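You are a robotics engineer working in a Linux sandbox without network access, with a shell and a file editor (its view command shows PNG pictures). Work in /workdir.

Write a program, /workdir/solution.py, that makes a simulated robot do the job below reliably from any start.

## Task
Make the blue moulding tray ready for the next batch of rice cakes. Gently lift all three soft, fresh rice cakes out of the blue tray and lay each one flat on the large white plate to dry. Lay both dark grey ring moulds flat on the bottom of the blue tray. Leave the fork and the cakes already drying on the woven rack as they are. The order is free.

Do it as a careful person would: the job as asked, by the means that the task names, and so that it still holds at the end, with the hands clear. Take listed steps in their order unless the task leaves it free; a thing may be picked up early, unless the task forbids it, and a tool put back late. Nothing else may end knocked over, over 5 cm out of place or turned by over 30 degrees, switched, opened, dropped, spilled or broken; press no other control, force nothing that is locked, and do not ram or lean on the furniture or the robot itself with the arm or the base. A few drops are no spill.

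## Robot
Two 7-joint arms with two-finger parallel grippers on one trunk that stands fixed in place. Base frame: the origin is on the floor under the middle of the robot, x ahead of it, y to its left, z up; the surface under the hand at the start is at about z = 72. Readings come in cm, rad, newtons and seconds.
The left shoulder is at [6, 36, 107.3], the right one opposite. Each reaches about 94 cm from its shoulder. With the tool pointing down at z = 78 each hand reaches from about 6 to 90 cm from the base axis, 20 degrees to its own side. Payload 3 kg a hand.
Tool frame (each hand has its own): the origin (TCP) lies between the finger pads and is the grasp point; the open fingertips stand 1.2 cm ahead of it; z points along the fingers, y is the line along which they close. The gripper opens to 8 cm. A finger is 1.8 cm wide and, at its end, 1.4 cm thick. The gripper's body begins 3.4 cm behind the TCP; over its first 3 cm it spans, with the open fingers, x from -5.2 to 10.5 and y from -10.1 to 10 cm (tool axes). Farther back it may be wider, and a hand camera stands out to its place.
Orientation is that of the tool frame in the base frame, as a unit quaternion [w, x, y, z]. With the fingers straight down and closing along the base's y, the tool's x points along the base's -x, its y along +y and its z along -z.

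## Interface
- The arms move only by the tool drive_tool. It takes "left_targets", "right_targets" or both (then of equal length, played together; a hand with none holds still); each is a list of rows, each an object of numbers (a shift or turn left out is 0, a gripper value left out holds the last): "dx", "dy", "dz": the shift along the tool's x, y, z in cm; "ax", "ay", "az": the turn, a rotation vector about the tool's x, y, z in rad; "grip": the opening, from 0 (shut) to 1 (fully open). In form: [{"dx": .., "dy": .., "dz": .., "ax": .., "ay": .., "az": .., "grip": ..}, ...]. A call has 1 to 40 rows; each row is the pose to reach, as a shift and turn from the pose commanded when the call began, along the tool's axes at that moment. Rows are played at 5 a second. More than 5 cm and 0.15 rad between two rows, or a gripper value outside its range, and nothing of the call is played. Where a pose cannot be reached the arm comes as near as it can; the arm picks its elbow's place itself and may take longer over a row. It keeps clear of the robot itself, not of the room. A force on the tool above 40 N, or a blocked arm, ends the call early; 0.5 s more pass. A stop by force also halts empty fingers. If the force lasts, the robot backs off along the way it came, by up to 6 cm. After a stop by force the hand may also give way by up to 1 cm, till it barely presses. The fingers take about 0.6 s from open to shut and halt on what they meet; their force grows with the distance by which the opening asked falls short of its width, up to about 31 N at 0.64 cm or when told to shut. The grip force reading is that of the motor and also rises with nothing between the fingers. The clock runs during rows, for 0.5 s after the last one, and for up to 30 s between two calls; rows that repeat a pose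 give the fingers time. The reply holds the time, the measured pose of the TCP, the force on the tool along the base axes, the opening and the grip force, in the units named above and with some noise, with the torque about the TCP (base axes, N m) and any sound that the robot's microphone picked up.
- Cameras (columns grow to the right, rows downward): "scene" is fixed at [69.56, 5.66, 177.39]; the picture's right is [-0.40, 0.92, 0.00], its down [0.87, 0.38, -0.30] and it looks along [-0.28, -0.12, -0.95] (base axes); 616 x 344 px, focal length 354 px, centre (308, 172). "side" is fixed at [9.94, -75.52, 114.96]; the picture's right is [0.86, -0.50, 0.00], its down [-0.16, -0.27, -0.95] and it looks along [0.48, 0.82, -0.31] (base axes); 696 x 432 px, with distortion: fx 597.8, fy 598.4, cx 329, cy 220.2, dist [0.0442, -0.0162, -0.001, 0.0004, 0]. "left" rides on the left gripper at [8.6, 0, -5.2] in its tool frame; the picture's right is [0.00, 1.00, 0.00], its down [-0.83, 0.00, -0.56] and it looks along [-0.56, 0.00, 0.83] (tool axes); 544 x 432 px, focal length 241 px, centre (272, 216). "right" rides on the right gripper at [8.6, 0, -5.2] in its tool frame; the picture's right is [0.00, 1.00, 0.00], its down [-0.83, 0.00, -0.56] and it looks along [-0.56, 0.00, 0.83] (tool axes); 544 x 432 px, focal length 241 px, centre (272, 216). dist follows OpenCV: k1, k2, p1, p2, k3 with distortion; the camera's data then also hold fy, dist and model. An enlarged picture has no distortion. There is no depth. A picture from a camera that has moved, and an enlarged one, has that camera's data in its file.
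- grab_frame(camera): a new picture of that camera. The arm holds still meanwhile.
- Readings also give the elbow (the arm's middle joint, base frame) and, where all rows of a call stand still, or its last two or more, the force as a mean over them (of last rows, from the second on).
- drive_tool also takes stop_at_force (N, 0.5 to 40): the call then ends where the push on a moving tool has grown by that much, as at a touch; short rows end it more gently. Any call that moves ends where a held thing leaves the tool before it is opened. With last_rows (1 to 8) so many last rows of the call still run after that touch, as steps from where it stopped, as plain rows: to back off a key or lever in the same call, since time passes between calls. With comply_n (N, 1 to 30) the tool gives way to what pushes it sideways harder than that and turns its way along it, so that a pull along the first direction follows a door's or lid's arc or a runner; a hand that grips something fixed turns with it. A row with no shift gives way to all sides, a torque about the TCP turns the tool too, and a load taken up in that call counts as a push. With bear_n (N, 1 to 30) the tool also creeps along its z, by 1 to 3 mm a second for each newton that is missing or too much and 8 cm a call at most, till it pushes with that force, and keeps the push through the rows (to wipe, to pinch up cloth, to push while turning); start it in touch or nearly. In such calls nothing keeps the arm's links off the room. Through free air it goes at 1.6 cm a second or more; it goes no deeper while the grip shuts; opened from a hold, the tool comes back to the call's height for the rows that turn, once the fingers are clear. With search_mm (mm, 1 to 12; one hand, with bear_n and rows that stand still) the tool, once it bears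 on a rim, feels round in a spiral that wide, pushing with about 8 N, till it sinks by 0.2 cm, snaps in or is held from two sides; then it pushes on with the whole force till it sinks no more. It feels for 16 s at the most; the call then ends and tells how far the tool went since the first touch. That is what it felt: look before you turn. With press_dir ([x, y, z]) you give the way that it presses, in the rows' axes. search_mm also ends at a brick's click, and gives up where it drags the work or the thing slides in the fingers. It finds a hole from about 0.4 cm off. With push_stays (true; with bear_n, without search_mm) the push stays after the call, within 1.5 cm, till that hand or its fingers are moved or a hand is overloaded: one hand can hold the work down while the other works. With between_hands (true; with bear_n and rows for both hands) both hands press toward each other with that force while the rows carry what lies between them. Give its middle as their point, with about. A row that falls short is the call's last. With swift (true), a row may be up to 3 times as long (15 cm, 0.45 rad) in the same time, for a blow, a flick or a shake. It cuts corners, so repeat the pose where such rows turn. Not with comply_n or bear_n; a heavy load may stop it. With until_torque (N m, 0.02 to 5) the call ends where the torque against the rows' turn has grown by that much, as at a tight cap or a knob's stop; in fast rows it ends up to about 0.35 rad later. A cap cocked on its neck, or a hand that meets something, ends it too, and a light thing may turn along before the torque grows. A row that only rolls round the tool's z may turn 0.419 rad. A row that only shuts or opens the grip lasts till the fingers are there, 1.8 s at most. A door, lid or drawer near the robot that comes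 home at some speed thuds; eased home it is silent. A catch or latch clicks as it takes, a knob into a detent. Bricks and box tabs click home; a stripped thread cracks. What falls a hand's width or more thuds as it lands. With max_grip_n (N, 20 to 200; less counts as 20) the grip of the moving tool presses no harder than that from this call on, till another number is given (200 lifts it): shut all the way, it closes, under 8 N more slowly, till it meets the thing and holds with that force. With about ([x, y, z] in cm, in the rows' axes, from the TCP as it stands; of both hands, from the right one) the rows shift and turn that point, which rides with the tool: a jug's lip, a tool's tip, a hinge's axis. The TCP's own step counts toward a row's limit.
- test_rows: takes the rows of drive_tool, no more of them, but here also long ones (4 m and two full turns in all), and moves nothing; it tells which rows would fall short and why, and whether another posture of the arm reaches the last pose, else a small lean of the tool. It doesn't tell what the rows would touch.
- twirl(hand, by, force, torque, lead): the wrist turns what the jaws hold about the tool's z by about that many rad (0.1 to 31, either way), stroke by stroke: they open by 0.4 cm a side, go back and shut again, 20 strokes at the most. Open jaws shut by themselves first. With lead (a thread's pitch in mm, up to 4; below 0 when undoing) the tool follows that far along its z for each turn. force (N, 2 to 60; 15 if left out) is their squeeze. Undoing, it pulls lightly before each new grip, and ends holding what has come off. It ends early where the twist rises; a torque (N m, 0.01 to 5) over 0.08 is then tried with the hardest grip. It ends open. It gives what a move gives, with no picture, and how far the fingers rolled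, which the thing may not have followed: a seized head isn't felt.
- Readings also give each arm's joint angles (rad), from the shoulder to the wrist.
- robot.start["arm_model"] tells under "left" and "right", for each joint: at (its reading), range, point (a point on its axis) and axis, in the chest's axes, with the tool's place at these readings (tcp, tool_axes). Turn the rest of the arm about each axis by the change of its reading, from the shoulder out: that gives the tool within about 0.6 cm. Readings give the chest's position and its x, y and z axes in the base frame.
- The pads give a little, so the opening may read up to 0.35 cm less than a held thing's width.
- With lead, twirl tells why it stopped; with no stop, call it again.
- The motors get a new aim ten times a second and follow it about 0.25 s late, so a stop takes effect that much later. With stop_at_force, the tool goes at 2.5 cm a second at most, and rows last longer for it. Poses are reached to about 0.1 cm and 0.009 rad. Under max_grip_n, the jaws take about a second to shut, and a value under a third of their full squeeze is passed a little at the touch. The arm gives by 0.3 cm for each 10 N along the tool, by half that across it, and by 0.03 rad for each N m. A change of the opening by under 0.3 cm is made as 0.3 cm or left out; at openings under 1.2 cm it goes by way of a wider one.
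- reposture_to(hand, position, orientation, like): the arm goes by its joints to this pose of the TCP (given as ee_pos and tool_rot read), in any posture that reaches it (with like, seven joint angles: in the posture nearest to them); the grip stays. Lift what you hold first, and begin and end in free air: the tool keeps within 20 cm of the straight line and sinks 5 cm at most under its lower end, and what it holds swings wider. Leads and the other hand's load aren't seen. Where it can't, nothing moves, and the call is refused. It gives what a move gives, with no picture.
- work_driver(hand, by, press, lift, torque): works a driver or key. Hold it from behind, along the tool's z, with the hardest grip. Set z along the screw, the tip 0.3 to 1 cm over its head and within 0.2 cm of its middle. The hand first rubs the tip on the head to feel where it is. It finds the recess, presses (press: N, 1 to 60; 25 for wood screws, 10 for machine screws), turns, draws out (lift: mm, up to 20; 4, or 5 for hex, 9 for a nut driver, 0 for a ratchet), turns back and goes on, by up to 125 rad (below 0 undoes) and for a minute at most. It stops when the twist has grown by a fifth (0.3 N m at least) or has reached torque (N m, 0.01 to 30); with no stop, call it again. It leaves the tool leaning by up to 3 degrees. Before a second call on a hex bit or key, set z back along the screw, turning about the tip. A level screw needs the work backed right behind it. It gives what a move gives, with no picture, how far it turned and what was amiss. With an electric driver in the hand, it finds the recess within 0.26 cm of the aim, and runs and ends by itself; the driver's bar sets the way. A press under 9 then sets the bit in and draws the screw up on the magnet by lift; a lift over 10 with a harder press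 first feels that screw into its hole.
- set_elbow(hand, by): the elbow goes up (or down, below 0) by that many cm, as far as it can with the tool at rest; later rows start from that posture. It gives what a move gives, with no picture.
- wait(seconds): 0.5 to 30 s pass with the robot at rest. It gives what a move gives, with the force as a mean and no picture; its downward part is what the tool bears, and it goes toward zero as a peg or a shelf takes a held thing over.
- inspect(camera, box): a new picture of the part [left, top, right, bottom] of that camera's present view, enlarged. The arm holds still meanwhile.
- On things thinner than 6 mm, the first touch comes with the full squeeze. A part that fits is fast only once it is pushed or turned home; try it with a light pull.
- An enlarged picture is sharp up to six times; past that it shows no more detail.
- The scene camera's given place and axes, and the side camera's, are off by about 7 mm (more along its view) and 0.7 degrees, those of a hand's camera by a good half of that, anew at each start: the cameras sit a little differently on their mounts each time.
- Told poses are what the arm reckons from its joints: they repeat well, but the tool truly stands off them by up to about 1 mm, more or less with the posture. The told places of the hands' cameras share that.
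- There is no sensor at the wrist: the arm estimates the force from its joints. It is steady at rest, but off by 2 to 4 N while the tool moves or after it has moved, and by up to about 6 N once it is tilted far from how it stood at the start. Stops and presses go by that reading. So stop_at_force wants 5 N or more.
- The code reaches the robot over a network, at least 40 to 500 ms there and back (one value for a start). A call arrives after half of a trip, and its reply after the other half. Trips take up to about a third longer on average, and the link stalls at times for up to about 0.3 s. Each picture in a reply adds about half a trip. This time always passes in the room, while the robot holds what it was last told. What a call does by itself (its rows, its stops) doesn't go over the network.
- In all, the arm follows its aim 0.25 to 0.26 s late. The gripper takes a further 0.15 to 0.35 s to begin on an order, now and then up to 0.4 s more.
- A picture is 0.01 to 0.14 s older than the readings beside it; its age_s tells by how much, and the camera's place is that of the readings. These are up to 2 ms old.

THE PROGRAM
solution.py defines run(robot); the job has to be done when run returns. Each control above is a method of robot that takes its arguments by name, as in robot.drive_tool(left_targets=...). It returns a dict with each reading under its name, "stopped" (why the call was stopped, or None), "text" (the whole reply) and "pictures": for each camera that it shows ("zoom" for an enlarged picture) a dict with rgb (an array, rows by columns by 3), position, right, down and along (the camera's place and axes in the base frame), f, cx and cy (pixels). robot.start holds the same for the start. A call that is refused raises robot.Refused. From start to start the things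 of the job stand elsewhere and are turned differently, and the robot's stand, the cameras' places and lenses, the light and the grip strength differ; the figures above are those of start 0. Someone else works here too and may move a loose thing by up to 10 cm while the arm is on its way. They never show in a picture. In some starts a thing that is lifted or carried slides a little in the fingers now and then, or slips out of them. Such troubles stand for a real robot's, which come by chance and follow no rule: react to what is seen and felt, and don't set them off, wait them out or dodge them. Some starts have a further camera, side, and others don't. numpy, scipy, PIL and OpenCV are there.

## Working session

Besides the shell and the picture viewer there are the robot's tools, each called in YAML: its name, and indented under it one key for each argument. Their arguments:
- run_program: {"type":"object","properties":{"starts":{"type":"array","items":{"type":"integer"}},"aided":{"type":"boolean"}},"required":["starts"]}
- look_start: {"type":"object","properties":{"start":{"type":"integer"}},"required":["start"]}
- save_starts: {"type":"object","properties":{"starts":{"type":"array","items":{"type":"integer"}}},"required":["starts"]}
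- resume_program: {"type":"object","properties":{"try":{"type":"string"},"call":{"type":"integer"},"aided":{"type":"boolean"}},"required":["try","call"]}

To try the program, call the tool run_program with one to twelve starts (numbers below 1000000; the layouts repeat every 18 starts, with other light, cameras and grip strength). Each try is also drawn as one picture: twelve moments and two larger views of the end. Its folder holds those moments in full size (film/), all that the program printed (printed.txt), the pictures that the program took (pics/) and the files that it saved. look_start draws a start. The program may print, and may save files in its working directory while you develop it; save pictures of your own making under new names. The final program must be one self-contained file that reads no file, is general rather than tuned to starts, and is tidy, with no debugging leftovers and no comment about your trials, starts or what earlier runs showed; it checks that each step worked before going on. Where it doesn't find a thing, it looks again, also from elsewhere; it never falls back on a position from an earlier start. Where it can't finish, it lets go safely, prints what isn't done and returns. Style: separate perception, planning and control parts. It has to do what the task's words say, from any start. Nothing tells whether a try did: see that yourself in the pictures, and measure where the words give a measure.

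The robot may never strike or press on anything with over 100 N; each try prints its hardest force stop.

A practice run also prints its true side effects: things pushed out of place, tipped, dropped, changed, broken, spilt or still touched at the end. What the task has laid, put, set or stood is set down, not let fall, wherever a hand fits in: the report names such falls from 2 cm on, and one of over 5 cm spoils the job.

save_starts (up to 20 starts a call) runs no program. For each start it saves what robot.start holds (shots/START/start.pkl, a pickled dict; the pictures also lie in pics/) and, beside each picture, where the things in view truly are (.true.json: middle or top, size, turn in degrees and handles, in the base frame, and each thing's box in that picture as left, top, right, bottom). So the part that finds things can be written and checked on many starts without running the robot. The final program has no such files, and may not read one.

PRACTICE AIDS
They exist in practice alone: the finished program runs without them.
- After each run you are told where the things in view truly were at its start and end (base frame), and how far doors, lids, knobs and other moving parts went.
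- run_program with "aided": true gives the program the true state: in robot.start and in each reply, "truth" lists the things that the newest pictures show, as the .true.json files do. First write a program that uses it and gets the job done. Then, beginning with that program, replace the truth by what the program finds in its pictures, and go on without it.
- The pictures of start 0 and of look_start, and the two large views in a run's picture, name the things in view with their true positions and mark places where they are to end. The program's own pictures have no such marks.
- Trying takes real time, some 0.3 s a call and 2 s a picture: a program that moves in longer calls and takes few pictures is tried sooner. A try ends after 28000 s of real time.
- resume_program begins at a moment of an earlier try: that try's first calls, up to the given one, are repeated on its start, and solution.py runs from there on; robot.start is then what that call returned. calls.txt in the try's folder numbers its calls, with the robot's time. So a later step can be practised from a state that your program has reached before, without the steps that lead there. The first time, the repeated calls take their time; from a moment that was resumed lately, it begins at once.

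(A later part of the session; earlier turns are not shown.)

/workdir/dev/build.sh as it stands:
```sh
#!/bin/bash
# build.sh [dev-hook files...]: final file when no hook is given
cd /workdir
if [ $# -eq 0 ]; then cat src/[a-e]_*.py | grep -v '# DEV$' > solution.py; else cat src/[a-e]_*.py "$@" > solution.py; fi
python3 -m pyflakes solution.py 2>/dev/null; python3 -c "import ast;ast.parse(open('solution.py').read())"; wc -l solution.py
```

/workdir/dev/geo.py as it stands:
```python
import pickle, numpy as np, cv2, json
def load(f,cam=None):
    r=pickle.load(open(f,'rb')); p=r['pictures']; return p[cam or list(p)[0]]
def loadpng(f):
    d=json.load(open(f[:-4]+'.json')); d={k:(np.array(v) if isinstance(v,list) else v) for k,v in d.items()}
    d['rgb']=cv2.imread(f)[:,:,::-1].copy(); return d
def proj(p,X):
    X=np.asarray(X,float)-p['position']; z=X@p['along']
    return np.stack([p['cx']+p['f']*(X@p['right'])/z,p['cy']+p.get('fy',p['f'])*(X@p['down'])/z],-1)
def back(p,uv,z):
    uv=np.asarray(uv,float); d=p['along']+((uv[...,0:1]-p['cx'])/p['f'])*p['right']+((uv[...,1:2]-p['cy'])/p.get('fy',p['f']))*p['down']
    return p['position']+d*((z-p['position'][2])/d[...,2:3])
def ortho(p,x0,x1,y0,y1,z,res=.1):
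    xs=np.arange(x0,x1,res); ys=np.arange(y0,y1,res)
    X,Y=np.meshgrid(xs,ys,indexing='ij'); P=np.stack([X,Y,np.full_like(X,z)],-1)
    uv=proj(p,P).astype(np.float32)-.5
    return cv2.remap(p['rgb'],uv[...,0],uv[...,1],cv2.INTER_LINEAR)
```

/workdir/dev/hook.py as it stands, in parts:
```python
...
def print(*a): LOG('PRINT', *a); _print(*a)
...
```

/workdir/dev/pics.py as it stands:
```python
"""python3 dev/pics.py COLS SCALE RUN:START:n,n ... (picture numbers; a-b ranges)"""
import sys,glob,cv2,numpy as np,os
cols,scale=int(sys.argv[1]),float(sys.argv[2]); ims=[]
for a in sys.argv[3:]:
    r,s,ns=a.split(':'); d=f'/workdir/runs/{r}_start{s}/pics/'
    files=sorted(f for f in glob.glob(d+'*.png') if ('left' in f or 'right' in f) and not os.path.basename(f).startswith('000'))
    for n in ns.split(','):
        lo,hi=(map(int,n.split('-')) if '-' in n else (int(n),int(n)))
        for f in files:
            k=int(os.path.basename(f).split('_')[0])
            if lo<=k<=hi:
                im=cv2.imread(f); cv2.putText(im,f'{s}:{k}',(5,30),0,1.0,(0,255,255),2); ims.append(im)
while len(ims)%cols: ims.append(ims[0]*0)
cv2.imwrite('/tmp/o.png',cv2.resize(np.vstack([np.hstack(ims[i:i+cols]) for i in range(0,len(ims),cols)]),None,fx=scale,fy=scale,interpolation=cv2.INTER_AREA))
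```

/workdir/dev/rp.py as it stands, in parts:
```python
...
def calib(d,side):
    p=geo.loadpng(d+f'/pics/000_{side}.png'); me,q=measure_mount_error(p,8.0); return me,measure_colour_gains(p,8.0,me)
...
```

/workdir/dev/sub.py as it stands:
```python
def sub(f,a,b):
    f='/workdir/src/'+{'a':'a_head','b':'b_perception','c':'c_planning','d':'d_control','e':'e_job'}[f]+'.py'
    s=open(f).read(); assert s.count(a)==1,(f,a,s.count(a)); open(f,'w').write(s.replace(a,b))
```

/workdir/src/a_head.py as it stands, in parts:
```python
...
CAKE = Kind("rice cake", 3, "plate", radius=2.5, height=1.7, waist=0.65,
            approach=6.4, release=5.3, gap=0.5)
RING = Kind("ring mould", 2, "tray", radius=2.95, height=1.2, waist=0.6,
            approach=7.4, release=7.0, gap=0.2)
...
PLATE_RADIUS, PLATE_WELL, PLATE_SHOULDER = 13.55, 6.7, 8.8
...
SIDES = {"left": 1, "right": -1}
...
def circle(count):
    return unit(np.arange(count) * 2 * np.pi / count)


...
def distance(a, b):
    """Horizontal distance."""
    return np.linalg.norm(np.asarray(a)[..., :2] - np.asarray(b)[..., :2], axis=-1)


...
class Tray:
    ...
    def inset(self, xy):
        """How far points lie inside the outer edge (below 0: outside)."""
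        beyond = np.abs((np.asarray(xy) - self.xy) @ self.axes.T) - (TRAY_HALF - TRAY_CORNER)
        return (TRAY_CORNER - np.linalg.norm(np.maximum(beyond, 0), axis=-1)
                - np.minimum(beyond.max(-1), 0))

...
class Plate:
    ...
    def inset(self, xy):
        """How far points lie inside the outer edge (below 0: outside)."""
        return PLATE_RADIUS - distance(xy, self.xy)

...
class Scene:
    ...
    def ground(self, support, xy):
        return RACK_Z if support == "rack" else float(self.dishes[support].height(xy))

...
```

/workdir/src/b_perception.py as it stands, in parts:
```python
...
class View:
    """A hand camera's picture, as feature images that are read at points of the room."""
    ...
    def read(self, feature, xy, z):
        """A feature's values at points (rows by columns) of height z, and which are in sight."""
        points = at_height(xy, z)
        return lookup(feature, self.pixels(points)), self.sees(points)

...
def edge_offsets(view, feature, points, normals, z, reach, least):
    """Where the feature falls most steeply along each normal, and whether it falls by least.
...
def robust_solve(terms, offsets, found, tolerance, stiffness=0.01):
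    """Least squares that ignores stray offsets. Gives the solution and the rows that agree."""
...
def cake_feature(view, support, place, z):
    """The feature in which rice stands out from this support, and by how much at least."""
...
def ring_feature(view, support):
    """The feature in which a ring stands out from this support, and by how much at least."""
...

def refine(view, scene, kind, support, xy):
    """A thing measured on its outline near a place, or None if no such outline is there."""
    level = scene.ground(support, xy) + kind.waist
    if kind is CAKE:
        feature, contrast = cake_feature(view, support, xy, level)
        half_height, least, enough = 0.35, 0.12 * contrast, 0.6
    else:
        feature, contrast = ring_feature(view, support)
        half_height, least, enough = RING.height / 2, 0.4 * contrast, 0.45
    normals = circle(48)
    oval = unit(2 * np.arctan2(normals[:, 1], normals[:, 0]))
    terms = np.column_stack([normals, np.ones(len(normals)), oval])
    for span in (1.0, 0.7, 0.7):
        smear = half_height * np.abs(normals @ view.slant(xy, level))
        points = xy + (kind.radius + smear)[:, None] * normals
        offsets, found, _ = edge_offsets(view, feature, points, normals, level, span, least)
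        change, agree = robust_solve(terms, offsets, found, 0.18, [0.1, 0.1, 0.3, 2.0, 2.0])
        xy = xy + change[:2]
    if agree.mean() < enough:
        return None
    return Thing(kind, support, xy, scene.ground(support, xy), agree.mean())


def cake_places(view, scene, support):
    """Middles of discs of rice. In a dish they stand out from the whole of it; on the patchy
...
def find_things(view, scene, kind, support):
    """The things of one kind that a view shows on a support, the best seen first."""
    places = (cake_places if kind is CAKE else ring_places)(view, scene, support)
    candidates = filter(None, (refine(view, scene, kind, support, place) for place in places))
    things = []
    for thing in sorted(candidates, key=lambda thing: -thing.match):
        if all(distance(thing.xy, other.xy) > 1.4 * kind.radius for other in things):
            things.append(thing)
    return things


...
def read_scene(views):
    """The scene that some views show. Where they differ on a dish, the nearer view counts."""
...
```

```bash
cd /workdir; cat > dev/callof.sh <<'EOF'
#!/bin/bash
# callof.sh RUNDIR : picture -> call
paste -d' ' <(ls runs/$1/pics | grep png | grep -v ^000) <(grep grab_frame runs/$1/calls.txt | cut -d' ' -f1) | sed 's/.png /=/' | tr '\n' ' '
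EOF
chmod +x dev/callof.sh; dev/callof.sh 049_start166 | cut -c1-700
```

```text
003_right=3 006_right=5 009_right=7 019_right=15 021_right=17 024_right=19 028_right=22 039_right=30 041_right=32 044_right=34 054_right=42 056_right=44 059_right=46 063_right=49 073_right=57 076_right=59 078_right=61 088_right=69 091_right=71 098_right=77 100_right=79 103_right=81 112_right=89 114_right=91 117_right=93 122_right=98 125_right=100 127_right=102 129_right=104 132_right=106 141_right=114 143_right=116 150_right=122 152_right=124 155_right=126 157_right=128 159_right=130 168_right=138 170_right=140 177_right=146 179_right=148 181_right=150 190_right=158 193_right=160 199_right=166 201_right=168 204_right=170 212_right=178 215_right=180 221_right=186 223_right=188 225_right=190 2
```

resume_program:
  try: "049_start166"
  call: 97
  aided: true

```text
start 166: the program ran to its end; ended at 248 s after 27 calls; force stops 0; side effects: fresh rice cake was let fall 4 cm into its place; picture: runs/052_start166/film.png
truly, at the start (base frame, cm): fresh rice cake middle [38.3, -3.2, 73.0]; dinner plate middle [76.9, -5.1, 73.4], turned -105.0 degrees; fresh rice cake middle [44.4, -5.2, 73.0]; fresh rice cake middle [43.7, 5.1, 73.0]; ring mould middle [59.6, 18.1, 72.6], turned -129.0 degrees; blue tray top [38.8, 2.1, 72.3], turned -89.0 degrees; ring mould middle [77.4, 18.0, 72.6], turned -71.0 degrees; drying rice cake middle [60.7, 28.1, 72.7], turned 67.0 degrees; drying rice cake middle [67.0, 28.6, 72.7], turned 154.0 degrees; drying rice cake middle [60.6, 34.0, 72.7], turned -154.0 degrees; drying rice cake middle [67.1, 34.2, 72.7], turned -110.0 degrees; drying rice cake middle [54.4, 29.3, 72.7], turned -82.0 degrees; drying rice cake middle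 [72.4, 28.7, 72.8], turned -113.0 degrees; drying rice cake middle [72.3, 33.9, 72.8], turned -97.0 degrees; drying rice cake middle [54.2, 35.1, 72.7], turned 144.0 degrees; drying rice cake middle [67.0, 39.7, 72.7], turned -11.0 degrees
truly, at the end (base frame, cm): fresh rice cake middle [79.3, -7.8, 73.5]; dinner plate middle [76.9, -5.1, 73.4], turned -105.0 degrees; fresh rice cake middle [64.2, -5.4, 75.0]; fresh rice cake middle [76.6, -1.1, 73.5]; ring mould middle [59.6, 18.1, 72.6], turned -129.0 degrees; blue tray top [38.9, 2.1, 72.3], turned -89.0 degrees; ring mould middle [77.4, 18.0, 72.6], turned -71.0 degrees; drying rice cake middle [61.4, 46.4, 72.7], turned 97.0 degrees; drying rice cake middle [55.0, 46.6, 72.8], turned 173.0 degrees; drying rice cake middle [60.3, 40.2, 72.7], turned -164.0 degrees; drying rice cake middle [54.0, 41.0, 72.7], turned -48.0 degrees; drying rice cake middle [67.4, 46.8, 72.7], turned -29.0 degrees; drying rice cake middle [62.3, 52.5, 72.7], turned -69.0 degrees; drying rice cake middle [67.0, 39.7, 72.7], turned -11.0 degrees; drying rice cake middle [55.8, 52.8, 72.7], turned -121.0 degrees; drying rice cake middle [60.6, 34.0, 72.7], turned -154.0 degrees
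Looking again: the rice cake is not where it was.
Looking again: the rice cake is not where it was.
Not done: a rice cake does not lie well in the plate; a ring mould does not lie well in the tray; a ring mould does not lie well in the tray.
```

```bash
cd /workdir; cut -c1-330 runs/052_start166/log.txt | head -70; python3 dev/pics.py 3 0.9 052:166:1-30
```

```text
   measure_mount_error (array([-0.1 , -0.2 , -0.41]), np.float64(0.5648006796836853)) cpu 0.2
   measure_mount_error (array([ 0.2 , -0.26, -0.7 ]), np.float64(0.4486505389213562)) cpu 0.1
1 t 197.3 l 4  [59.97, 45.01, 105.01] [ 0. -0.  0.] F [0.7, -0.6, -0.6] w 8.01 0.0 J [-0.09  0.02 -0.08  2.1   0.    1.02 -0.17]  
2 t 199.0 r 4  [63.05, -3.07, 105.97] [ 0.  -0.1  0. ] F [2.1, -0.3, -2.3] w 7.94 0.1 J [0.41 0.41 0.11 1.52 0.01 1.3  0.52]  
3 LOOK right [('fresh', [79.3, -7.8, 73.5]), ('dinne', [76.9, -5.1, 73.4]), ('fresh', [64.2, -5.4, 75.0]), ('fresh', [76.6, -1.1, 73.5]), ('ring ', [59.6, 18.1, 72.6]), ('blue ', [38.9, 2.1, 72.3]), ('ring ', [77.4, 18.0, 72.6])]
   measure_mount_error (array([ 0.25, -0.26, -0.73]), np.float64(0.43965020775794983)) cpu 0.2
4 t 202.3 r 9  [41.35, -4.85, 104.06] [-0.   -0.34 -0.  ] F [3.4, -0.2, -0.1] w 7.94 0.0 J [ 0.45 -0.04  0.2   2.16  0.22  1.3   0.56]  
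5 LOOK right [('fresh', [79.3, -7.8, 73.5]), ('dinne', [76.9, -5.1, 73.4]), ('fresh', [64.2, -5.4, 75.0]), ('fresh', [76.6, -1.1, 73.5]), ('ring ', [59.6, 18.1, 72.6]), ('blue ', [38.9, 2.1, 72.3]), ('ring ', [77.4, 18.0, 72.6]), ('blue ', [38.9, 2.1, 74.6])]
   measure_mount_error (array([ 0.25, -0.26, -0.73]), np.float64(0.4925554394721985)) cpu 0.2
   read_scene ({'tray': Tray(xy=array([38.88,  2.05]), yaw=np.float64(1.5840311540497503)), 'plate': Plate(xy=array([76.67, -5.01]))}, [('rice', 'plate', '[79.1  -7.61]', 0.94), ('rice', 'plate', '[76.51 -1.29]', 0.9), ('ring', 'rack', '[77.45 18.1 ]', 1.0), ('ring', 'rack', '[59.5  18.31]', 1.0)]) cpu 1.2
6 t 207.1 r 11  [70.1, -14.09, 105.86] [-0.  -0.1  0. ] F [1.9, 1.0, -0.9] w 7.94 0.0 J [0.28 0.48 0.05 1.41 0.01 1.35 0.33]  
7 LOOK right [('fresh', [79.3, -7.8, 73.5]), ('dinne', [76.9, -5.1, 73.4]), ('fresh', [64.2, -5.4, 75.0]), ('fresh', [76.6, -1.1, 73.5]), ('ring ', [59.6, 18.1, 72.6]), ('blue ', [38.9, 2.1, 72.3]), ('ring ', [77.4, 18.0, 72.6])]
   measure_mount_error (array([ 0.25, -0.26, -0.72]), np.float64(0.4382176399230957)) cpu 0.2
   read_scene ({'tray': Tray(xy=array([38.88,  2.05]), yaw=np.float64(1.5840311540497503)), 'plate': Plate(xy=array([76.75, -5.11]))}, [('rice', 'plate', '[79.11 -7.6 ]', 0.92), ('rice', 'plate', '[76.39 -1.1 ]', 0.88), ('rice', 'plate', '[64.96 -5.16]', 0.69), ('ring', 'rack', '[77.38 18.23]', 1.0), ('ring', 'rack', '[59.41 18.
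   plan_grasp (Pose(position=array([64.96, -5.16, 75.82]), angles=array([ 1.5, -0. ,  0. ])), np.float64(1.0096728538086621)) cpu 0.1
   plan_set_down Pose(position=array([72.69, -6.19, 74.5 ]), angles=array([ 0.3, -0. ,  0. ])) cpu 0.1
   plan_grasp (Pose(position=array([64.96, -5.16, 75.82]), angles=array([ 1.5, -0. ,  0. ])), np.float64(0.9736728538086608)) cpu 0.1
8 t 213.8 r 16  [64.92, -5.25, 80.8] [ 1.5  -0.01  0.  ] F [1.4, 0.2, -0.3] w 7.94 0.1 J [ 0.23  0.74  0.27  1.73 -0.29  0.72 -0.85]  
9 LOOK right [('fresh', [79.3, -7.8, 73.5]), ('dinne', [76.9, -5.1, 73.4]), ('fresh', [64.2, -5.4, 75.0]), ('fresh', [76.6, -1.1, 73.5]), ('ring ', [59.6, 18.1, 72.6]), ('blue ', [38.9, 2.1, 72.3]), ('ring ', [77.4, 18.0, 72.6]), ('blue ', [38.9, 2.1, 74.6]), ('stain', [69.8, -29.7, 65.7]), ('fork', [35.1, 8.1, 72.9])]
   measure_mount_error (array([ 0.25, -0.28, -0.72]), np.float64(0.3785930275917053)) cpu 0.2
   observe plate [('rice', 'plate', '[79.48 -7.57]', 0.71), ('rice', 'plate', '[76.67 -1.35]', 0.71)] 556
PRINT Looking again: the rice cake is not where it was.
10 t 218.7 r 16  [62.97, -3.17, 105.92] [-0.  -0.1  0. ] F [2.1, -0.7, -1.7] w 7.94 0.0 J [0.42 0.4  0.11 1.54 0.01 1.29 0.52]  
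11 LOOK right [('fresh', [79.3, -7.8, 73.5]), ('dinne', [76.9, -5.1, 73.4]), ('fresh', [64.2, -5.4, 75.0]), ('fresh', [76.6, -1.1, 73.5]), ('ring ', [59.6, 18.1, 72.6]), ('blue ', [38.9, 2.1, 72.3]), ('ring ', [77.4, 18.0, 72.6])]
12 t 221.8 r 9  [41.32, -4.97, 104.19] [ 0.   -0.35  0.  ] F [2.1, -0.4, -2.0] w 7.94 0.0 J [ 0.45 -0.04  0.19  2.16  0.22  1.31  0.55]  
13 LOOK right [('fresh', [79.3, -7.8, 73.5]), ('dinne', [76.9, -5.1, 73.4]), ('fresh', [64.2, -5.4, 75.0]), ('fresh', [76.6, -1.1, 73.5]), ('ring ', [59.6, 18.1, 72.6]), ('blue ', [38.9, 2.1, 72.3]), ('ring ', [77.4, 18.0, 72.6]), ('blue ', [38.9, 2.1, 74.6])]
   read_scene ({'tray': Tray(xy=array([38.82,  2.03]), yaw=np.float64(1.5855257385111527)), 'plate': Plate(xy=array([76.63, -5.02]))}, [('rice', 'plate', '[76.5  -1.34]', 0.92), ('rice', 'plate', '[79.29 -7.67]', 0.9), ('rice', 'plate', '[64.69 -5.29]', 0.77), ('ring', 'rack', '[77.44 18.12]', 1.0), ('ring', 'rack', '[59.47 18.3
   plan_grasp (Pose(position=array([64.69, -5.29, 75.83]), angles=array([ 1.05, -0.  ,  0.  ])), np.float64(2.242736552947394)) cpu 0.1
   plan_set_down Pose(position=array([72.99, -7.12, 74.5 ]), angles=array([ 0.6, -0. ,  0. ])) cpu 0.1
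   plan_grasp (Pose(position=array([64.69, -5.29, 75.83]), angles=array([ 1.05, -0.  ,  0.  ])), np.float64(2.1707365529473925)) cpu 0.1
14 t 227.3 r 14  [64.73, -5.24, 80.8] [1.06 0.   0.  ] F [1.0, -0.1, -2.3] w 7.94 0.0 J [ 0.33  0.72  0.17  1.75 -0.17  0.7  -0.47]  
15 LOOK right [('fresh', [79.3, -7.8, 73.5]), ('dinne', [76.9, -5.1, 73.4]), ('fresh', [64.2, -5.4, 75.0]), ('fresh', [76.6, -1.1, 73.5]), ('ring ', [59.6, 18.1, 72.6]), ('blue ', [38.9, 2.1, 72.3]), ('ring ', [77.4, 18.0, 72.6]), ('blue ', [38.9, 2.1, 74.6]), ('stain', [69.8, -29.7, 65.7]), ('fork', [35.1, 8.1, 72.9])]
   observe plate [('rice', 'plate', '[79.51 -7.62]', 0.9), ('rice', 'plate', '[65.71 -4.64]', 0.67)] 553
   plan_grasp (Pose(position=array([65.82, -4.64, 75.87]), angles=array([ 0. , -0.2,  0. ])), np.float64(6.205771463757994)) cpu 0.1
16 t 231.3 r 13  [65.85, -4.67, 80.77] [-0.01 -0.2  -0.  ] F [0.4, 1.5, -0.2] w 7.94 0.0 J [0.45 0.83 0.02 1.49 0.09 1.01 0.42]  
17 LOOK right [('fresh', [79.3, -7.8, 73.5]), ('dinne', [76.9, -5.1, 73.4]), ('fresh', [64.2, -5.4, 75.0]), ('fresh', [76.6, -1.1, 73.5]), ('ring ', [59.6, 18.1, 72.6]), ('blue ', [38.9, 2.1, 72.3]), ('ring ', [77.4, 18.0, 72.6]), ('blue ', [38.9, 2.1, 74.6]), ('stain', [69.8, -29.7, 65.7])]
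   observe plate [('rice', 'plate', '[79.59 -7.66]', 1.0), ('rice', 'plate', '[76.69 -1.2 ]', 0.98), ('rice', 'plate', '[64.98 -5.36]', 0.81)] 553
   plan_grasp (Pose(position=array([64.98, -5.36, 75.8 ]), angles=array([-1.2, -0. ,  0. ])), np.float64(2.7193293057257466)) cpu 0.1
18 t 235.5 r 14  [64.93, -5.35, 80.83] [-1.2  0.   0. ] F [0.8, -0.9, -2.4] w 7.94 0.0 J [ 0.7   0.73 -0.24  1.74  0.25  0.7   1.52]  
19 LOOK right [('fresh', [79.3, -7.8, 73.5]), ('dinne', [76.9, -5.1, 73.4]), ('fresh', [64.2, -5.4, 75.0]), ('fresh', [76.6, -1.1, 73.5]), ('ring ', [59.6, 18.1, 72.6]), ('blue ', [38.9, 2.1, 72.3]), ('ring ', [77.4, 18.0, 72.6]), ('blue ', [38.9, 2.1, 74.6]), ('stain', [69.8, -29.7, 65.7]), ('fork', [35.1, 8.1, 72.9])]
   observe plate [('rice', 'plate', '[76.88 -1.16]', 0.92)] 553
PRINT Looking again: the rice cake is not where it was.
20 t 239.7 r 14  [63.06, -3.09, 105.86] [-0.  -0.1 -0. ] F [2.2, 0.5, -2.8] w 7.94 0.1 J [ 0.55  0.41 -0.05  1.53  0.07  1.29  0.48]  
21 LOOK right [('fresh', [79.3, -7.8, 73.5]), ('dinne', [76.9, -5.1, 73.4]), ('fresh', [64.2, -5.4, 75.0]), ('fresh', [76.6, -1.1, 73.5]), ('ring ', [59.6, 18.1, 72.6]), ('blue ', [38.9, 2.1, 72.3]), ('ring ', [77.4, 18.0, 72.6])]
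22 t 242.8 r 9  [41.31, -5.05, 104.32] [ 0.   -0.35  0.01] F [2.3, -0.3, -0.8] w 7.94 0.1 J [ 0.6  -0.04  0.04  2.16  0.22  1.31  0.55]  
23 LOOK right [('fresh', [79.3, -7.8, 73.5]), ('dinne', [76.9, -5.1, 73.4]), ('fresh', [64.2, -5.4, 75.0]), ('fresh', [76.6, -1.1, 73.5]), ('ring ', [59.6, 18.1, 72.6]), ('blue ', [38.9, 2.1, 72.3]), ('ring ', [77.4, 18.0, 72.6]), ('blue ', [38.9, 2.1, 74.6])]
   read_scene ({'tray': Tray(xy=array([38.85,  2.06]), yaw=np.float64(1.5848825286981107)), 'plate': Plate(xy=array([76.61, -5.01]))}, [('rice', 'plate', '[79.31 -7.59]', 0.98), ('rice', 'plate', '[76.44 -1.36]', 0.88), ('rice', 'plate', '[65.49 -5.35]', 0.69), ('ring', 'rack', '[77.41 18.16]', 1.0), ('ring', 'rack', '[59.45 18.
24 t 248.2 r 15  [60.13, -44.88, 105.01] [ 0.   -0.   -0.01] F [1.4, 1.6, -0.9] w 7.94 0.0 J [ 0.19  0.03 -0.35  2.09  0.01  1.02 -0.17]  
PRINT Not done: a rice cake does not lie well in the plate; a ring mould does not lie well in the tray; a ring mould does not lie well in the tray.Traceback (most recent call last):
  File "/workdir/dev/pics.py", line 14, in <module>
    cv2.imwrite('/tmp/o.png',cv2.resize(np.vstack([np.hstack(ims[i:i+cols]) for i in range(0,len(ims),cols)]),None,fx=scale,fy=scale,interpolation=cv2.INTER_AREA))
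                                        ~~~~~~~~~^^^^^^^^^^^^^^^^^^^^^^^^^^^^^^^^^^^^^^^^^^^^^^^^^^^^^^^^^^^^
    return _nx.concatenate(arrs, 0, dtype=dtype, casting=casting)
           ~~~~~~~~~~~~~~~^^^^^^^^^^^^^^^^^^^^^^^^^^^^^^^^^^^^^^^
ValueError: need at least one array to concatenate
```

View /tmp/o.png

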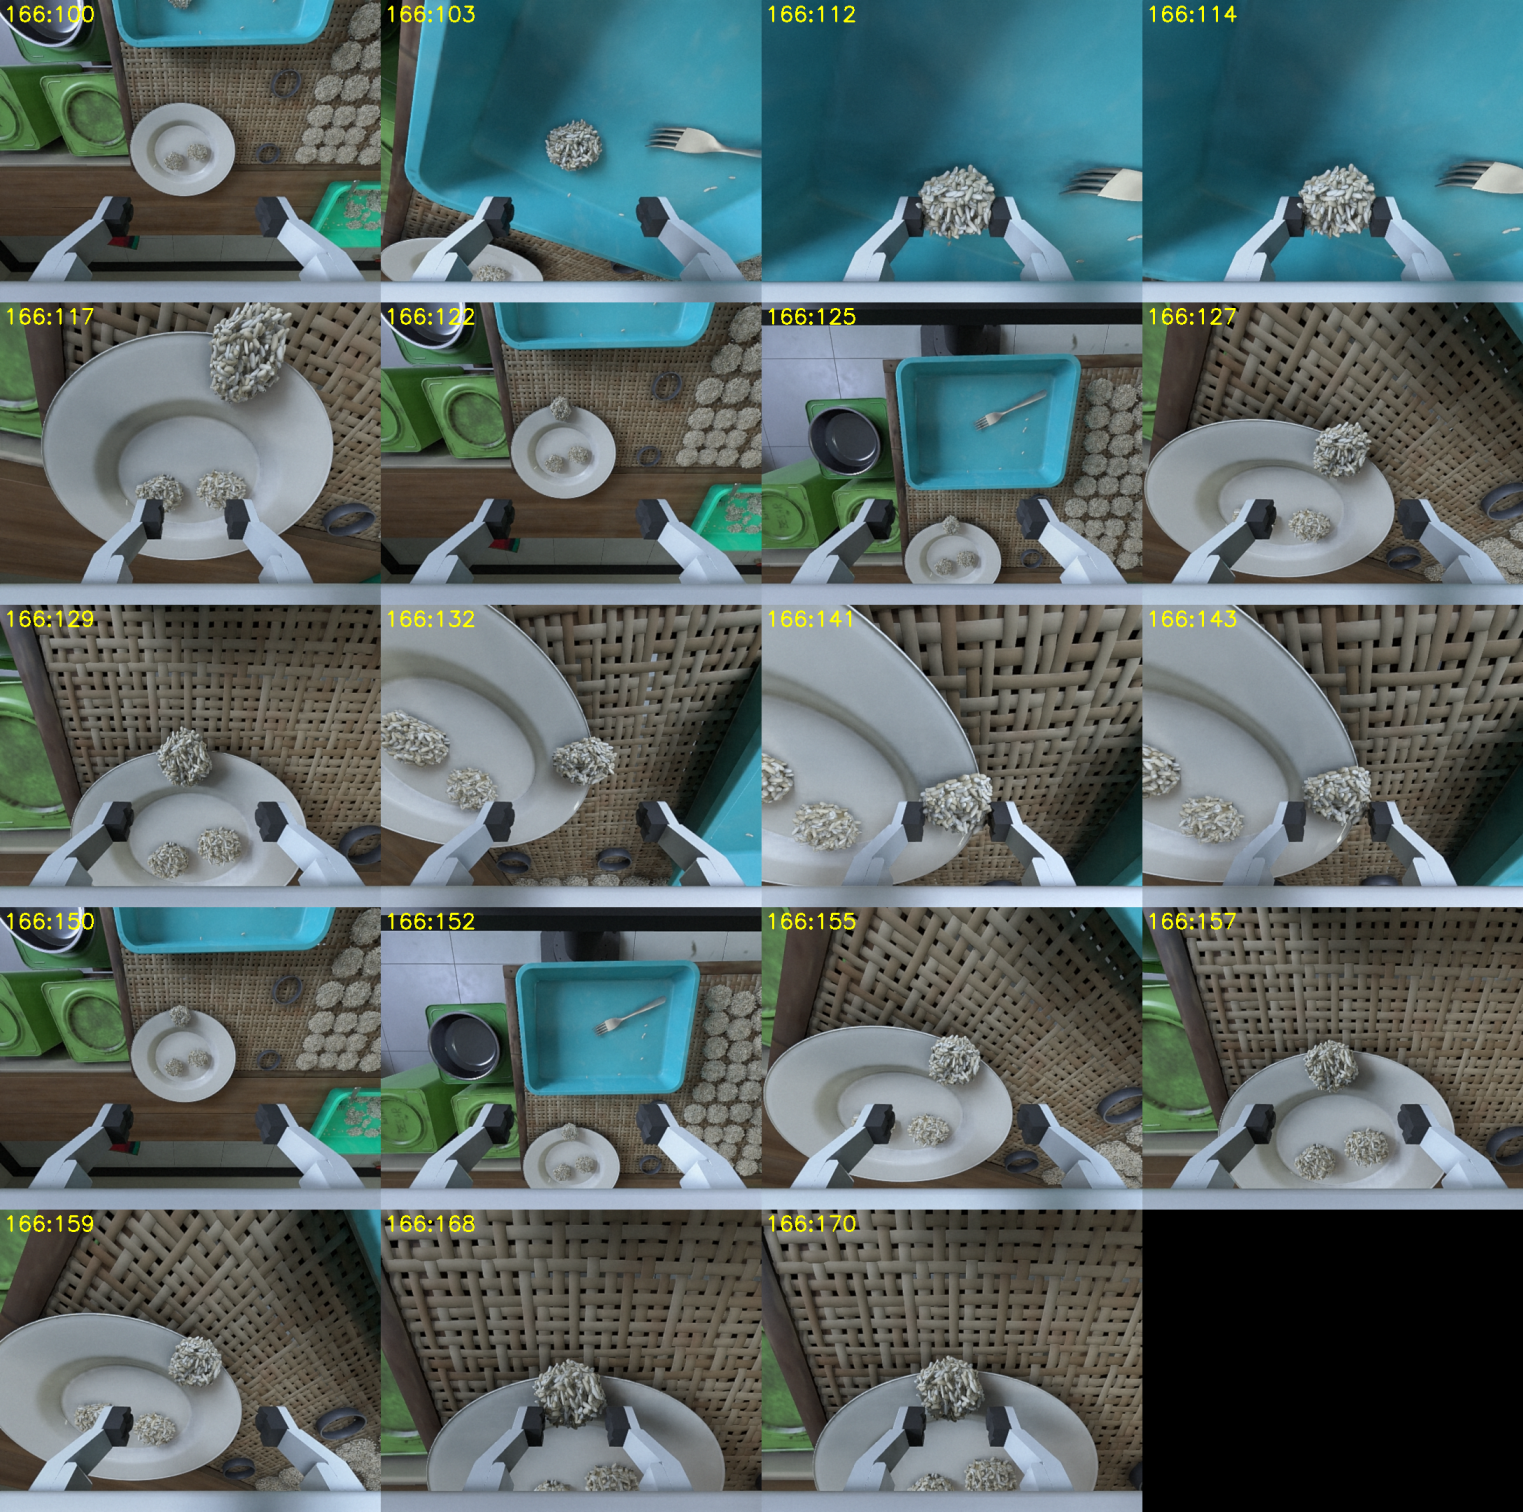

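```bash
cd /workdir; python3 - <<'EOF'
exec(open('dev/sub.py').read())
sub('b','''def refine(view, scene, kind, support, xy):
    """A thing measured on its outline near a place, or None if no such outline is there."""
    level = scene.ground(support, xy) + kind.waist
    if kind is CAKE:
        feature, contrast = cake_feature(view, support, xy, level)
        half_height, least, enough = 0.35, 0.12 * contrast, 0.6
    else:
        feature, contrast = ring_feature(view, support)
        half_height, least, enough = RING.height / 2, 0.4 * contrast, 0.45
    normals = circle(48)
''','''def outline_offsets(view, scene, kind, support, points, normals, z, span):
    """Where the outline of a thing lies along these normals, and where it was found. What
    overhangs the plate's rim is seen against the rack."""
    if kind is RING:
        feature, contrast = ring_feature(view, support)
        return edge_offsets(view, feature, points, normals, z, span, 0.4 * contrast)[:2]
    feature, contrast = cake_feature(view, support, points.mean(0), z)
    offsets, found, _ = edge_offsets(view, feature, points, normals, z, span, 0.12 * contrast)
    if support == "plate":
        beyond = scene.dishes[support].inset(points + 0.5 * normals) < 0
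        if beyond.any():
            offsets[beyond], found[beyond] = outline_offsets(
                view, scene, kind, "rack", points[beyond], normals[beyond], z, span)
    return offsets, found


def refine(view, scene, kind, support, xy):
    """A thing measured on its outline near a place, or None if no such outline is there."""
    level = scene.ground(support, xy) + kind.waist
    half_height, enough = (0.35, 0.6) if kind is CAKE else (RING.height / 2, 0.45)
    normals = circle(48)
''')
sub('b','''        offsets, found, _ = edge_offsets(view, feature, points, normals, level, span, least)
        change, agree = robust_solve(terms''','''        offsets, found = outline_offsets(view, scene, kind, support, points, normals, level, span)
        change, agree = robust_solve(terms''')
EOF
cat > /tmp/t.py <<'EOF'
exec(open('/workdir/dev/rp.py').read())
import time
d='/workdir/runs/049_start166'
C={s:calib(d,s) for s in SIDES}
def V(f): return View(geo.loadpng(f),*C[f.split('_')[-1][:-4]],8.0)
F=lambda n:glob.glob(d+f'/pics/{n:03d}_*.png')[0]
s=read_scene([V(F(122)),V(F(125))])
fs=[F(n) for n in (122,125,127,129,132,150,152,155,157,159,177,179,181,199,201,204,221,223,225,277,280,283)]+sorted(glob.glob('/workdir/runs/052_start166/pics/*right.png'))[1:]
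for f in fs:
    v=V(f); t0=time.time(); pl=[p for p in cake_places(v,s,'plate') if distance(p,(64.2,-5.4))<4]
    r=[(t.xy,round(float(t.match),2)) for t in find_things(v,s,CAKE,'plate') if 8<distance(t.xy,s.dishes['plate'].xy)<16]
    x=refine(v,s,CAKE,'plate',np.array([64.4,-5.4]))
    print(f[-13:-10],v.position.round(),pl,r,'|',x and (x.xy,round(float(x.match),2)),round(time.time()-t0,2))
EOF
python3 /tmp/t.py
```

```text
122 [ 55.  -3. 113.] [array([65.84, -5.01])] [(array([64.55, -5.39]), 0.69)] | (array([63.92, -5.32]), 0.77) 0.13
125 [ 35.  -5. 113.] [array([66.64, -5.41])] [] | (array([63.99, -5.42]), 0.9) 0.12
127 [ 58. -11.  87.] [array([66.44, -4.21])] [(array([65.11, -4.88]), 0.73)] | (array([64.19, -5.31]), 0.92) 0.23
129 [58. -5. 88.] [array([66.24, -5.21])] [(array([64.65, -5.39]), 0.83)] | (array([64.17, -5.28]), 0.92) 0.26
132 [ 65. -14.  87.] [array([65.64, -4.21])] [(array([65.39, -5.01]), 0.73)] | (array([64.25, -5.41]), 0.9) 0.26
150 [ 55.  -3. 113.] [array([66.04, -5.01])] [(array([64.55, -5.48]), 0.88)] | (array([64.5, -5.5]), 0.85) 0.12
152 [ 35.  -5. 113.] [array([66.64, -5.21])] [] | (array([64.32, -5.53]), 0.73) 0.11
155 [ 58. -11.  87.] [array([66.64, -4.41])] [(array([64.98, -5.37]), 0.94)] | (array([64.46, -5.51]), 0.83) 0.22
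157 [58. -5. 88.] [array([66.44, -5.41])] [(array([64.86, -5.47]), 0.94)] | (array([64.5 , -5.45]), 0.73) 0.23
159 [ 59. -12.  87.] [array([66.44, -4.21])] [(array([65.02, -5.33]), 0.96)] | (array([64.54, -5.51]), 0.83) 0.2
177 [ 55.  -3. 113.] [array([66.04, -5.21])] [(array([64.77, -5.39]), 0.9)] | (array([64.72, -5.4 ]), 0.9) 0.12
179 [ 35.  -5. 113.] [array([66.64, -5.21])] [(array([64.62, -5.36]), 0.98)] | (array([64.29, -5.39]), 0.88) 0.11
181 [ 58. -11.  87.] [array([66.64, -4.41])] [(array([64.98, -5.24]), 0.85)] | (array([64.48, -5.33]), 0.85) 0.23
199 [ 55.  -3. 113.] [array([66.04, -5.21])] [(array([64.71, -5.46]), 0.94)] | (array([64.66, -5.42]), 0.94) 0.13
201 [ 35.  -5. 113.] [array([66.64, -5.21])] [] | (array([64.23, -5.59]), 0.83) 0.11
204 [58. -1. 87.] [array([66.64, -6.41])] [(array([65.09, -5.82]), 0.81)] | (array([64.46, -5.4 ]), 0.77) 0.24
221 [ 55.  -3. 113.] [array([66.04, -5.01])] [(array([65.01, -5.08]), 0.77)] | (array([64.96, -5.12]), 0.77) 0.12
223 [ 35.  -5. 113.] [array([66.84, -5.01])] [] | (array([64.74, -5.25]), 0.94) 0.1
225 [ 62. -14. 113.] [array([66.04, -4.61])] [(array([65.16, -5.22]), 0.77)] | (array([65.15, -5.27]), 0.81) 0.14
/27 [ 35.  -5. 112.] [array([66.84, -5.01])] [] | (array([64.76, -5.18]), 0.85) 0.12
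/28 [ 55.  -3. 112.] [array([66.24, -5.21])] [(array([65.26, -5.33]), 0.85)] | (array([65.17, -5.29]), 0.9) 0.12
283 [ 62. -14. 113.] [array([66.04, -4.61])] [(array([65.13, -5.18]), 0.81)] | (array([65.08, -5.25]), 0.75) 0.13
129 [ 55.  -3. 113.] [array([65.84, -5.01])] [(array([64.28, -5.38]), 0.85)] | (array([64.02, -5.36]), 0.81) 0.13
131 [ 35.  -5. 113.] [array([66.64, -5.21])] [] | (array([63.98, -5.39]), 0.85) 0.11
134 [ 62. -14. 113.] [array([65.64, -4.61])] [(array([64.3 , -5.25]), 0.65)] | (array([63.9 , -5.26]), 0.81) 0.14
136 [ 65. -14.  87.] [array([65.64, -4.01])] [(array([64.64, -5.09]), 0.77)] | (array([64.15, -5.4 ]), 0.94) 0.29
139 [ 55.  -3. 113.] [array([65.84, -5.01])] [(array([64.33, -5.41]), 0.75)] | (array([64.  , -5.31]), 0.83) 0.13
141 [ 35.  -5. 113.] [array([66.64, -5.21])] [(array([64.99, -5.22]), 0.6)] | (array([63.92, -5.28]), 0.79) 0.13
143 [ 61. -13.  87.] [array([66.04, -3.81])] [(array([64.95, -4.83]), 0.65)] | (array([64.13, -5.29]), 0.94) 0.25
146 [58. -5. 88.] [array([66.24, -5.21])] [(array([64.58, -5.43]), 0.88)] | (array([64.2 , -5.31]), 0.77) 0.27
148 [61.  3. 87.] [array([66.04, -5.81])] [] | (array([64.1 , -5.31]), 0.79) 0.25
150 [ 55.  -3. 113.] [array([65.84, -5.01])] [(array([64.32, -5.43]), 0.81)] | (array([63.9 , -5.33]), 0.79) 0.13
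152 [ 35.  -5. 113.] [array([66.64, -5.21])] [] | (array([63.98, -5.26]), 0.83) 0.12
```

```bash
cd /workdir; python3 - <<'EOF'
exec(open('dev/sub.py').read())
sub('b','''    """The things of one kind that a view shows on a support, the best seen first."""
    places = (cake_places if kind is CAKE else ring_places)(view, scene, support)
''','''    """The things of one kind that a view shows on a support, the best seen first. A thing on the
    plate's rim may show only in part, so its middle is sought further out as well."""
    places = (cake_places if kind is CAKE else ring_places)(view, scene, support)
    if support == "plate":
        centre = scene.dishes[support].xy
        places += [centre + stretch * (place - centre) for place in places
                   for stretch in (1.1, 1.2) if distance(place, centre) > PLATE_SHOULDER]
''')
sub('b','''    for span in (1.0, 0.7, 0.7):
        smear''','''    for span in (1.0, 0.7, 0.7, 0.7):
        smear''')
EOF
python3 /tmp/t.py | cut -d']' -f1,4- | sed 's/array//g' | cut -c1-100; cat > dev/exp_one.py <<'EOF'
ATTEMPTS_IN_ALL = 2
EOF
dev/build.sh dev/hook.py dev/exp_one.py
```

```text
122 [ 55.  -3. 113.] [(([64.04, -5.29]), 0.79)] | (([63.93, -5.31]), 0.77) 0.22
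125 [ 35.  -5. 113.] [(([64.11, -5.43]), 0.88)] | (([63.98, -5.4 ]), 0.88) 0.2
127 [ 58. -11.  87.] [(([64.18, -5.32]), 0.94)] | (([64.19, -5.3 ]), 0.92) 0.52
129 [58. -5. 88.] [(([64.2 , -5.29]), 0.92)] | (([64.17, -5.28]), 0.92) 0.54
132 [ 65. -14.  87.] [(([64.25, -5.4 ]), 0.9)] | (([64.25, -5.41]), 0.9) 0.52
150 [ 55.  -3. 113.] [(([64.58, -5.49]), 0.88)] | (([64.5 , -5.51]), 0.85) 0.22
152 [ 35.  -5. 113.] [(([64.44, -5.6 ]), 0.77)] | (([64.3 , -5.55]), 0.79) 0.2
155 [ 58. -11.  87.] [(([64.93, -5.43]), 0.92)] | (([64.46, -5.52]), 0.88) 0.51
157 [58. -5. 88.] [(([64.71, -5.45]), 0.79)] | (([64.51, -5.45]), 0.71) 0.51
159 [ 59. -12.  87.] [(([64.89, -5.38]), 0.92)] | (([64.55, -5.5 ]), 0.85) 0.5
177 [ 55.  -3. 113.] [(([64.77, -5.4 ]), 0.9)] | (([64.72, -5.38]), 0.9) 0.21
179 [ 35.  -5. 113.] [(([64.49, -5.41]), 0.9)] | (([64.27, -5.41]), 0.88) 0.2
181 [ 58. -11.  87.] [(([64.87, -5.23]), 0.88)] | (([64.47, -5.32]), 0.85) 0.49
199 [ 55.  -3. 113.] [(([64.69, -5.42]), 0.94)] | (([64.65, -5.42]), 0.94) 0.22
201 [ 35.  -5. 113.] [(([64.34, -5.55]), 0.83)] | (([64.24, -5.58]), 0.83) 0.2
204 [58. -1. 87.] [(([64.9 , -5.61]), 0.92)] | (([64.45, -5.39]), 0.81) 0.53
221 [ 55.  -3. 113.] [(([64.91, -5.11]), 0.83)] | (([64.96, -5.09]), 0.77) 0.21
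223 [ 35.  -5. 113.] [(([64.79, -5.24]), 0.96)] | (([64.74, -5.24]), 0.96) 0.19
225 [ 62. -14. 113.] [(([65.17, -5.22]), 0.83)] | (([65.16, -5.26]), 0.83) 0.21
/27 [ 35.  -5. 112.] [(([64.9 , -5.18]), 0.88)] | (([64.75, -5.17]), 0.85) 0.18
/28 [ 55.  -3. 112.] [(([65.22, -5.34]), 0.88)] | (([65.17, -5.35]), 0.85) 0.21
283 [ 62. -14. 113.] [(([65.12, -5.2 ]), 0.81)] | (([65.08, -5.24]), 0.75) 0.24
129 [ 55.  -3. 113.] [(([64.03, -5.36]), 0.81)] | (([64.02, -5.35]), 0.81) 0.21
131 [ 35.  -5. 113.] [(([64.  , -5.37]), 0.88)] | (([63.98, -5.36]), 0.85) 0.19
134 [ 62. -14. 113.] [(([63.9 , -5.29]), 0.81)] | (([63.91, -5.27]), 0.81) 0.23
136 [ 65. -14.  87.] [(([64.32, -5.24]), 0.94)] | (([64.15, -5.42]), 0.94) 0.53
139 [ 55.  -3. 113.] [(([64.01, -5.31]), 0.88)] | (([63.99, -5.32]), 0.83) 0.22
141 [ 35.  -5. 113.] [(([63.92, -5.27]), 0.83)] | (([63.91, -5.28]), 0.81) 0.2
143 [ 61. -13.  87.] [(([64.16, -5.27]), 0.96)] | (([64.12, -5.3 ]), 0.94) 0.51
146 [58. -5. 88.] [(([64.36, -5.34]), 0.79)] | (([64.19, -5.32]), 0.79) 0.53
148 [61.  3. 87.] [(([64.11, -5.36]), 0.79)] | (([64.11, -5.32]), 0.81) 0.54
150 [ 55.  -3. 113.] [(([63.91, -5.32]), 0.81)] | (([63.91, -5.35]), 0.79) 0.21
152 [ 35.  -5. 113.] [(([64.07, -5.27]), 0.88)] | (([63.95, -5.26]), 0.85) 0.19
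1433 solution.py
```

resume_program:
  try: "049_start166"
  call: 97
  aided: true

```text
start 166: the program ran to its end; ended at 289 s after 49 calls; force stops 0; side effects: fresh rice cake was let fall 4 cm into its place; picture: runs/053_start166/film.png
truly, at the start (base frame, cm): fresh rice cake middle [38.3, -3.2, 73.0]; dinner plate middle [76.9, -5.1, 73.4], turned -105.0 degrees; fresh rice cake middle [44.4, -5.2, 73.0]; fresh rice cake middle [43.7, 5.1, 73.0]; ring mould middle [59.6, 18.1, 72.6], turned -129.0 degrees; blue tray top [38.8, 2.1, 72.3], turned -89.0 degrees; ring mould middle [77.4, 18.0, 72.6], turned -71.0 degrees; drying rice cake middle [60.7, 28.1, 72.7], turned 67.0 degrees; drying rice cake middle [67.0, 28.6, 72.7], turned 154.0 degrees; drying rice cake middle [60.6, 34.0, 72.7], turned -154.0 degrees; drying rice cake middle [67.1, 34.2, 72.7], turned -110.0 degrees; drying rice cake middle [54.4, 29.3, 72.7], turned -82.0 degrees; drying rice cake middle [72.4, 28.7, 72.8], turned -113.0 degrees; drying rice cake middle [72.3, 33.9, 72.8], turned -97.0 degrees; drying rice cake middle [54.2, 35.1, 72.7], turned 144.0 degrees; drying rice cake middle [67.0, 39.7, 72.7], turned -11.0 degrees
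truly, at the end (base frame, cm): fresh rice cake middle [79.1, -7.8, 73.5]; dinner plate middle [76.7, -5.1, 73.4], turned -105.0 degrees; fresh rice cake middle [64.2, -5.4, 75.0]; fresh rice cake middle [76.4, -1.1, 73.5]; ring mould middle [59.6, 18.1, 72.6], turned -129.0 degrees; blue tray top [38.9, 2.1, 72.3], turned -89.0 degrees; ring mould middle [77.4, 18.0, 72.6], turned -71.0 degrees; drying rice cake middle [61.4, 46.4, 72.7], turned 97.0 degrees; drying rice cake middle [55.0, 46.6, 72.8], turned 173.0 degrees; drying rice cake middle [60.3, 40.2, 72.7], turned -164.0 degrees; drying rice cake middle [54.0, 41.0, 72.7], turned -48.0 degrees; drying rice cake middle [67.4, 46.8, 72.7], turned -29.0 degrees; drying rice cake middle [62.3, 52.5, 72.7], turned -69.0 degrees; drying rice cake middle [67.0, 39.7, 72.7], turned -11.0 degrees; drying rice cake middle [55.8, 52.8, 72.7], turned -121.0 degrees; drying rice cake middle [60.6, 34.0, 72.7], turned -154.0 degrees
Looking again: the rice cake is not held well enough to be carried.
Looking again: the rice cake is not held well enough to be carried.
Not done: a rice cake does not lie well in the plate; a ring mould does not lie well in the tray; a ring mould does not lie well in the tray.
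```

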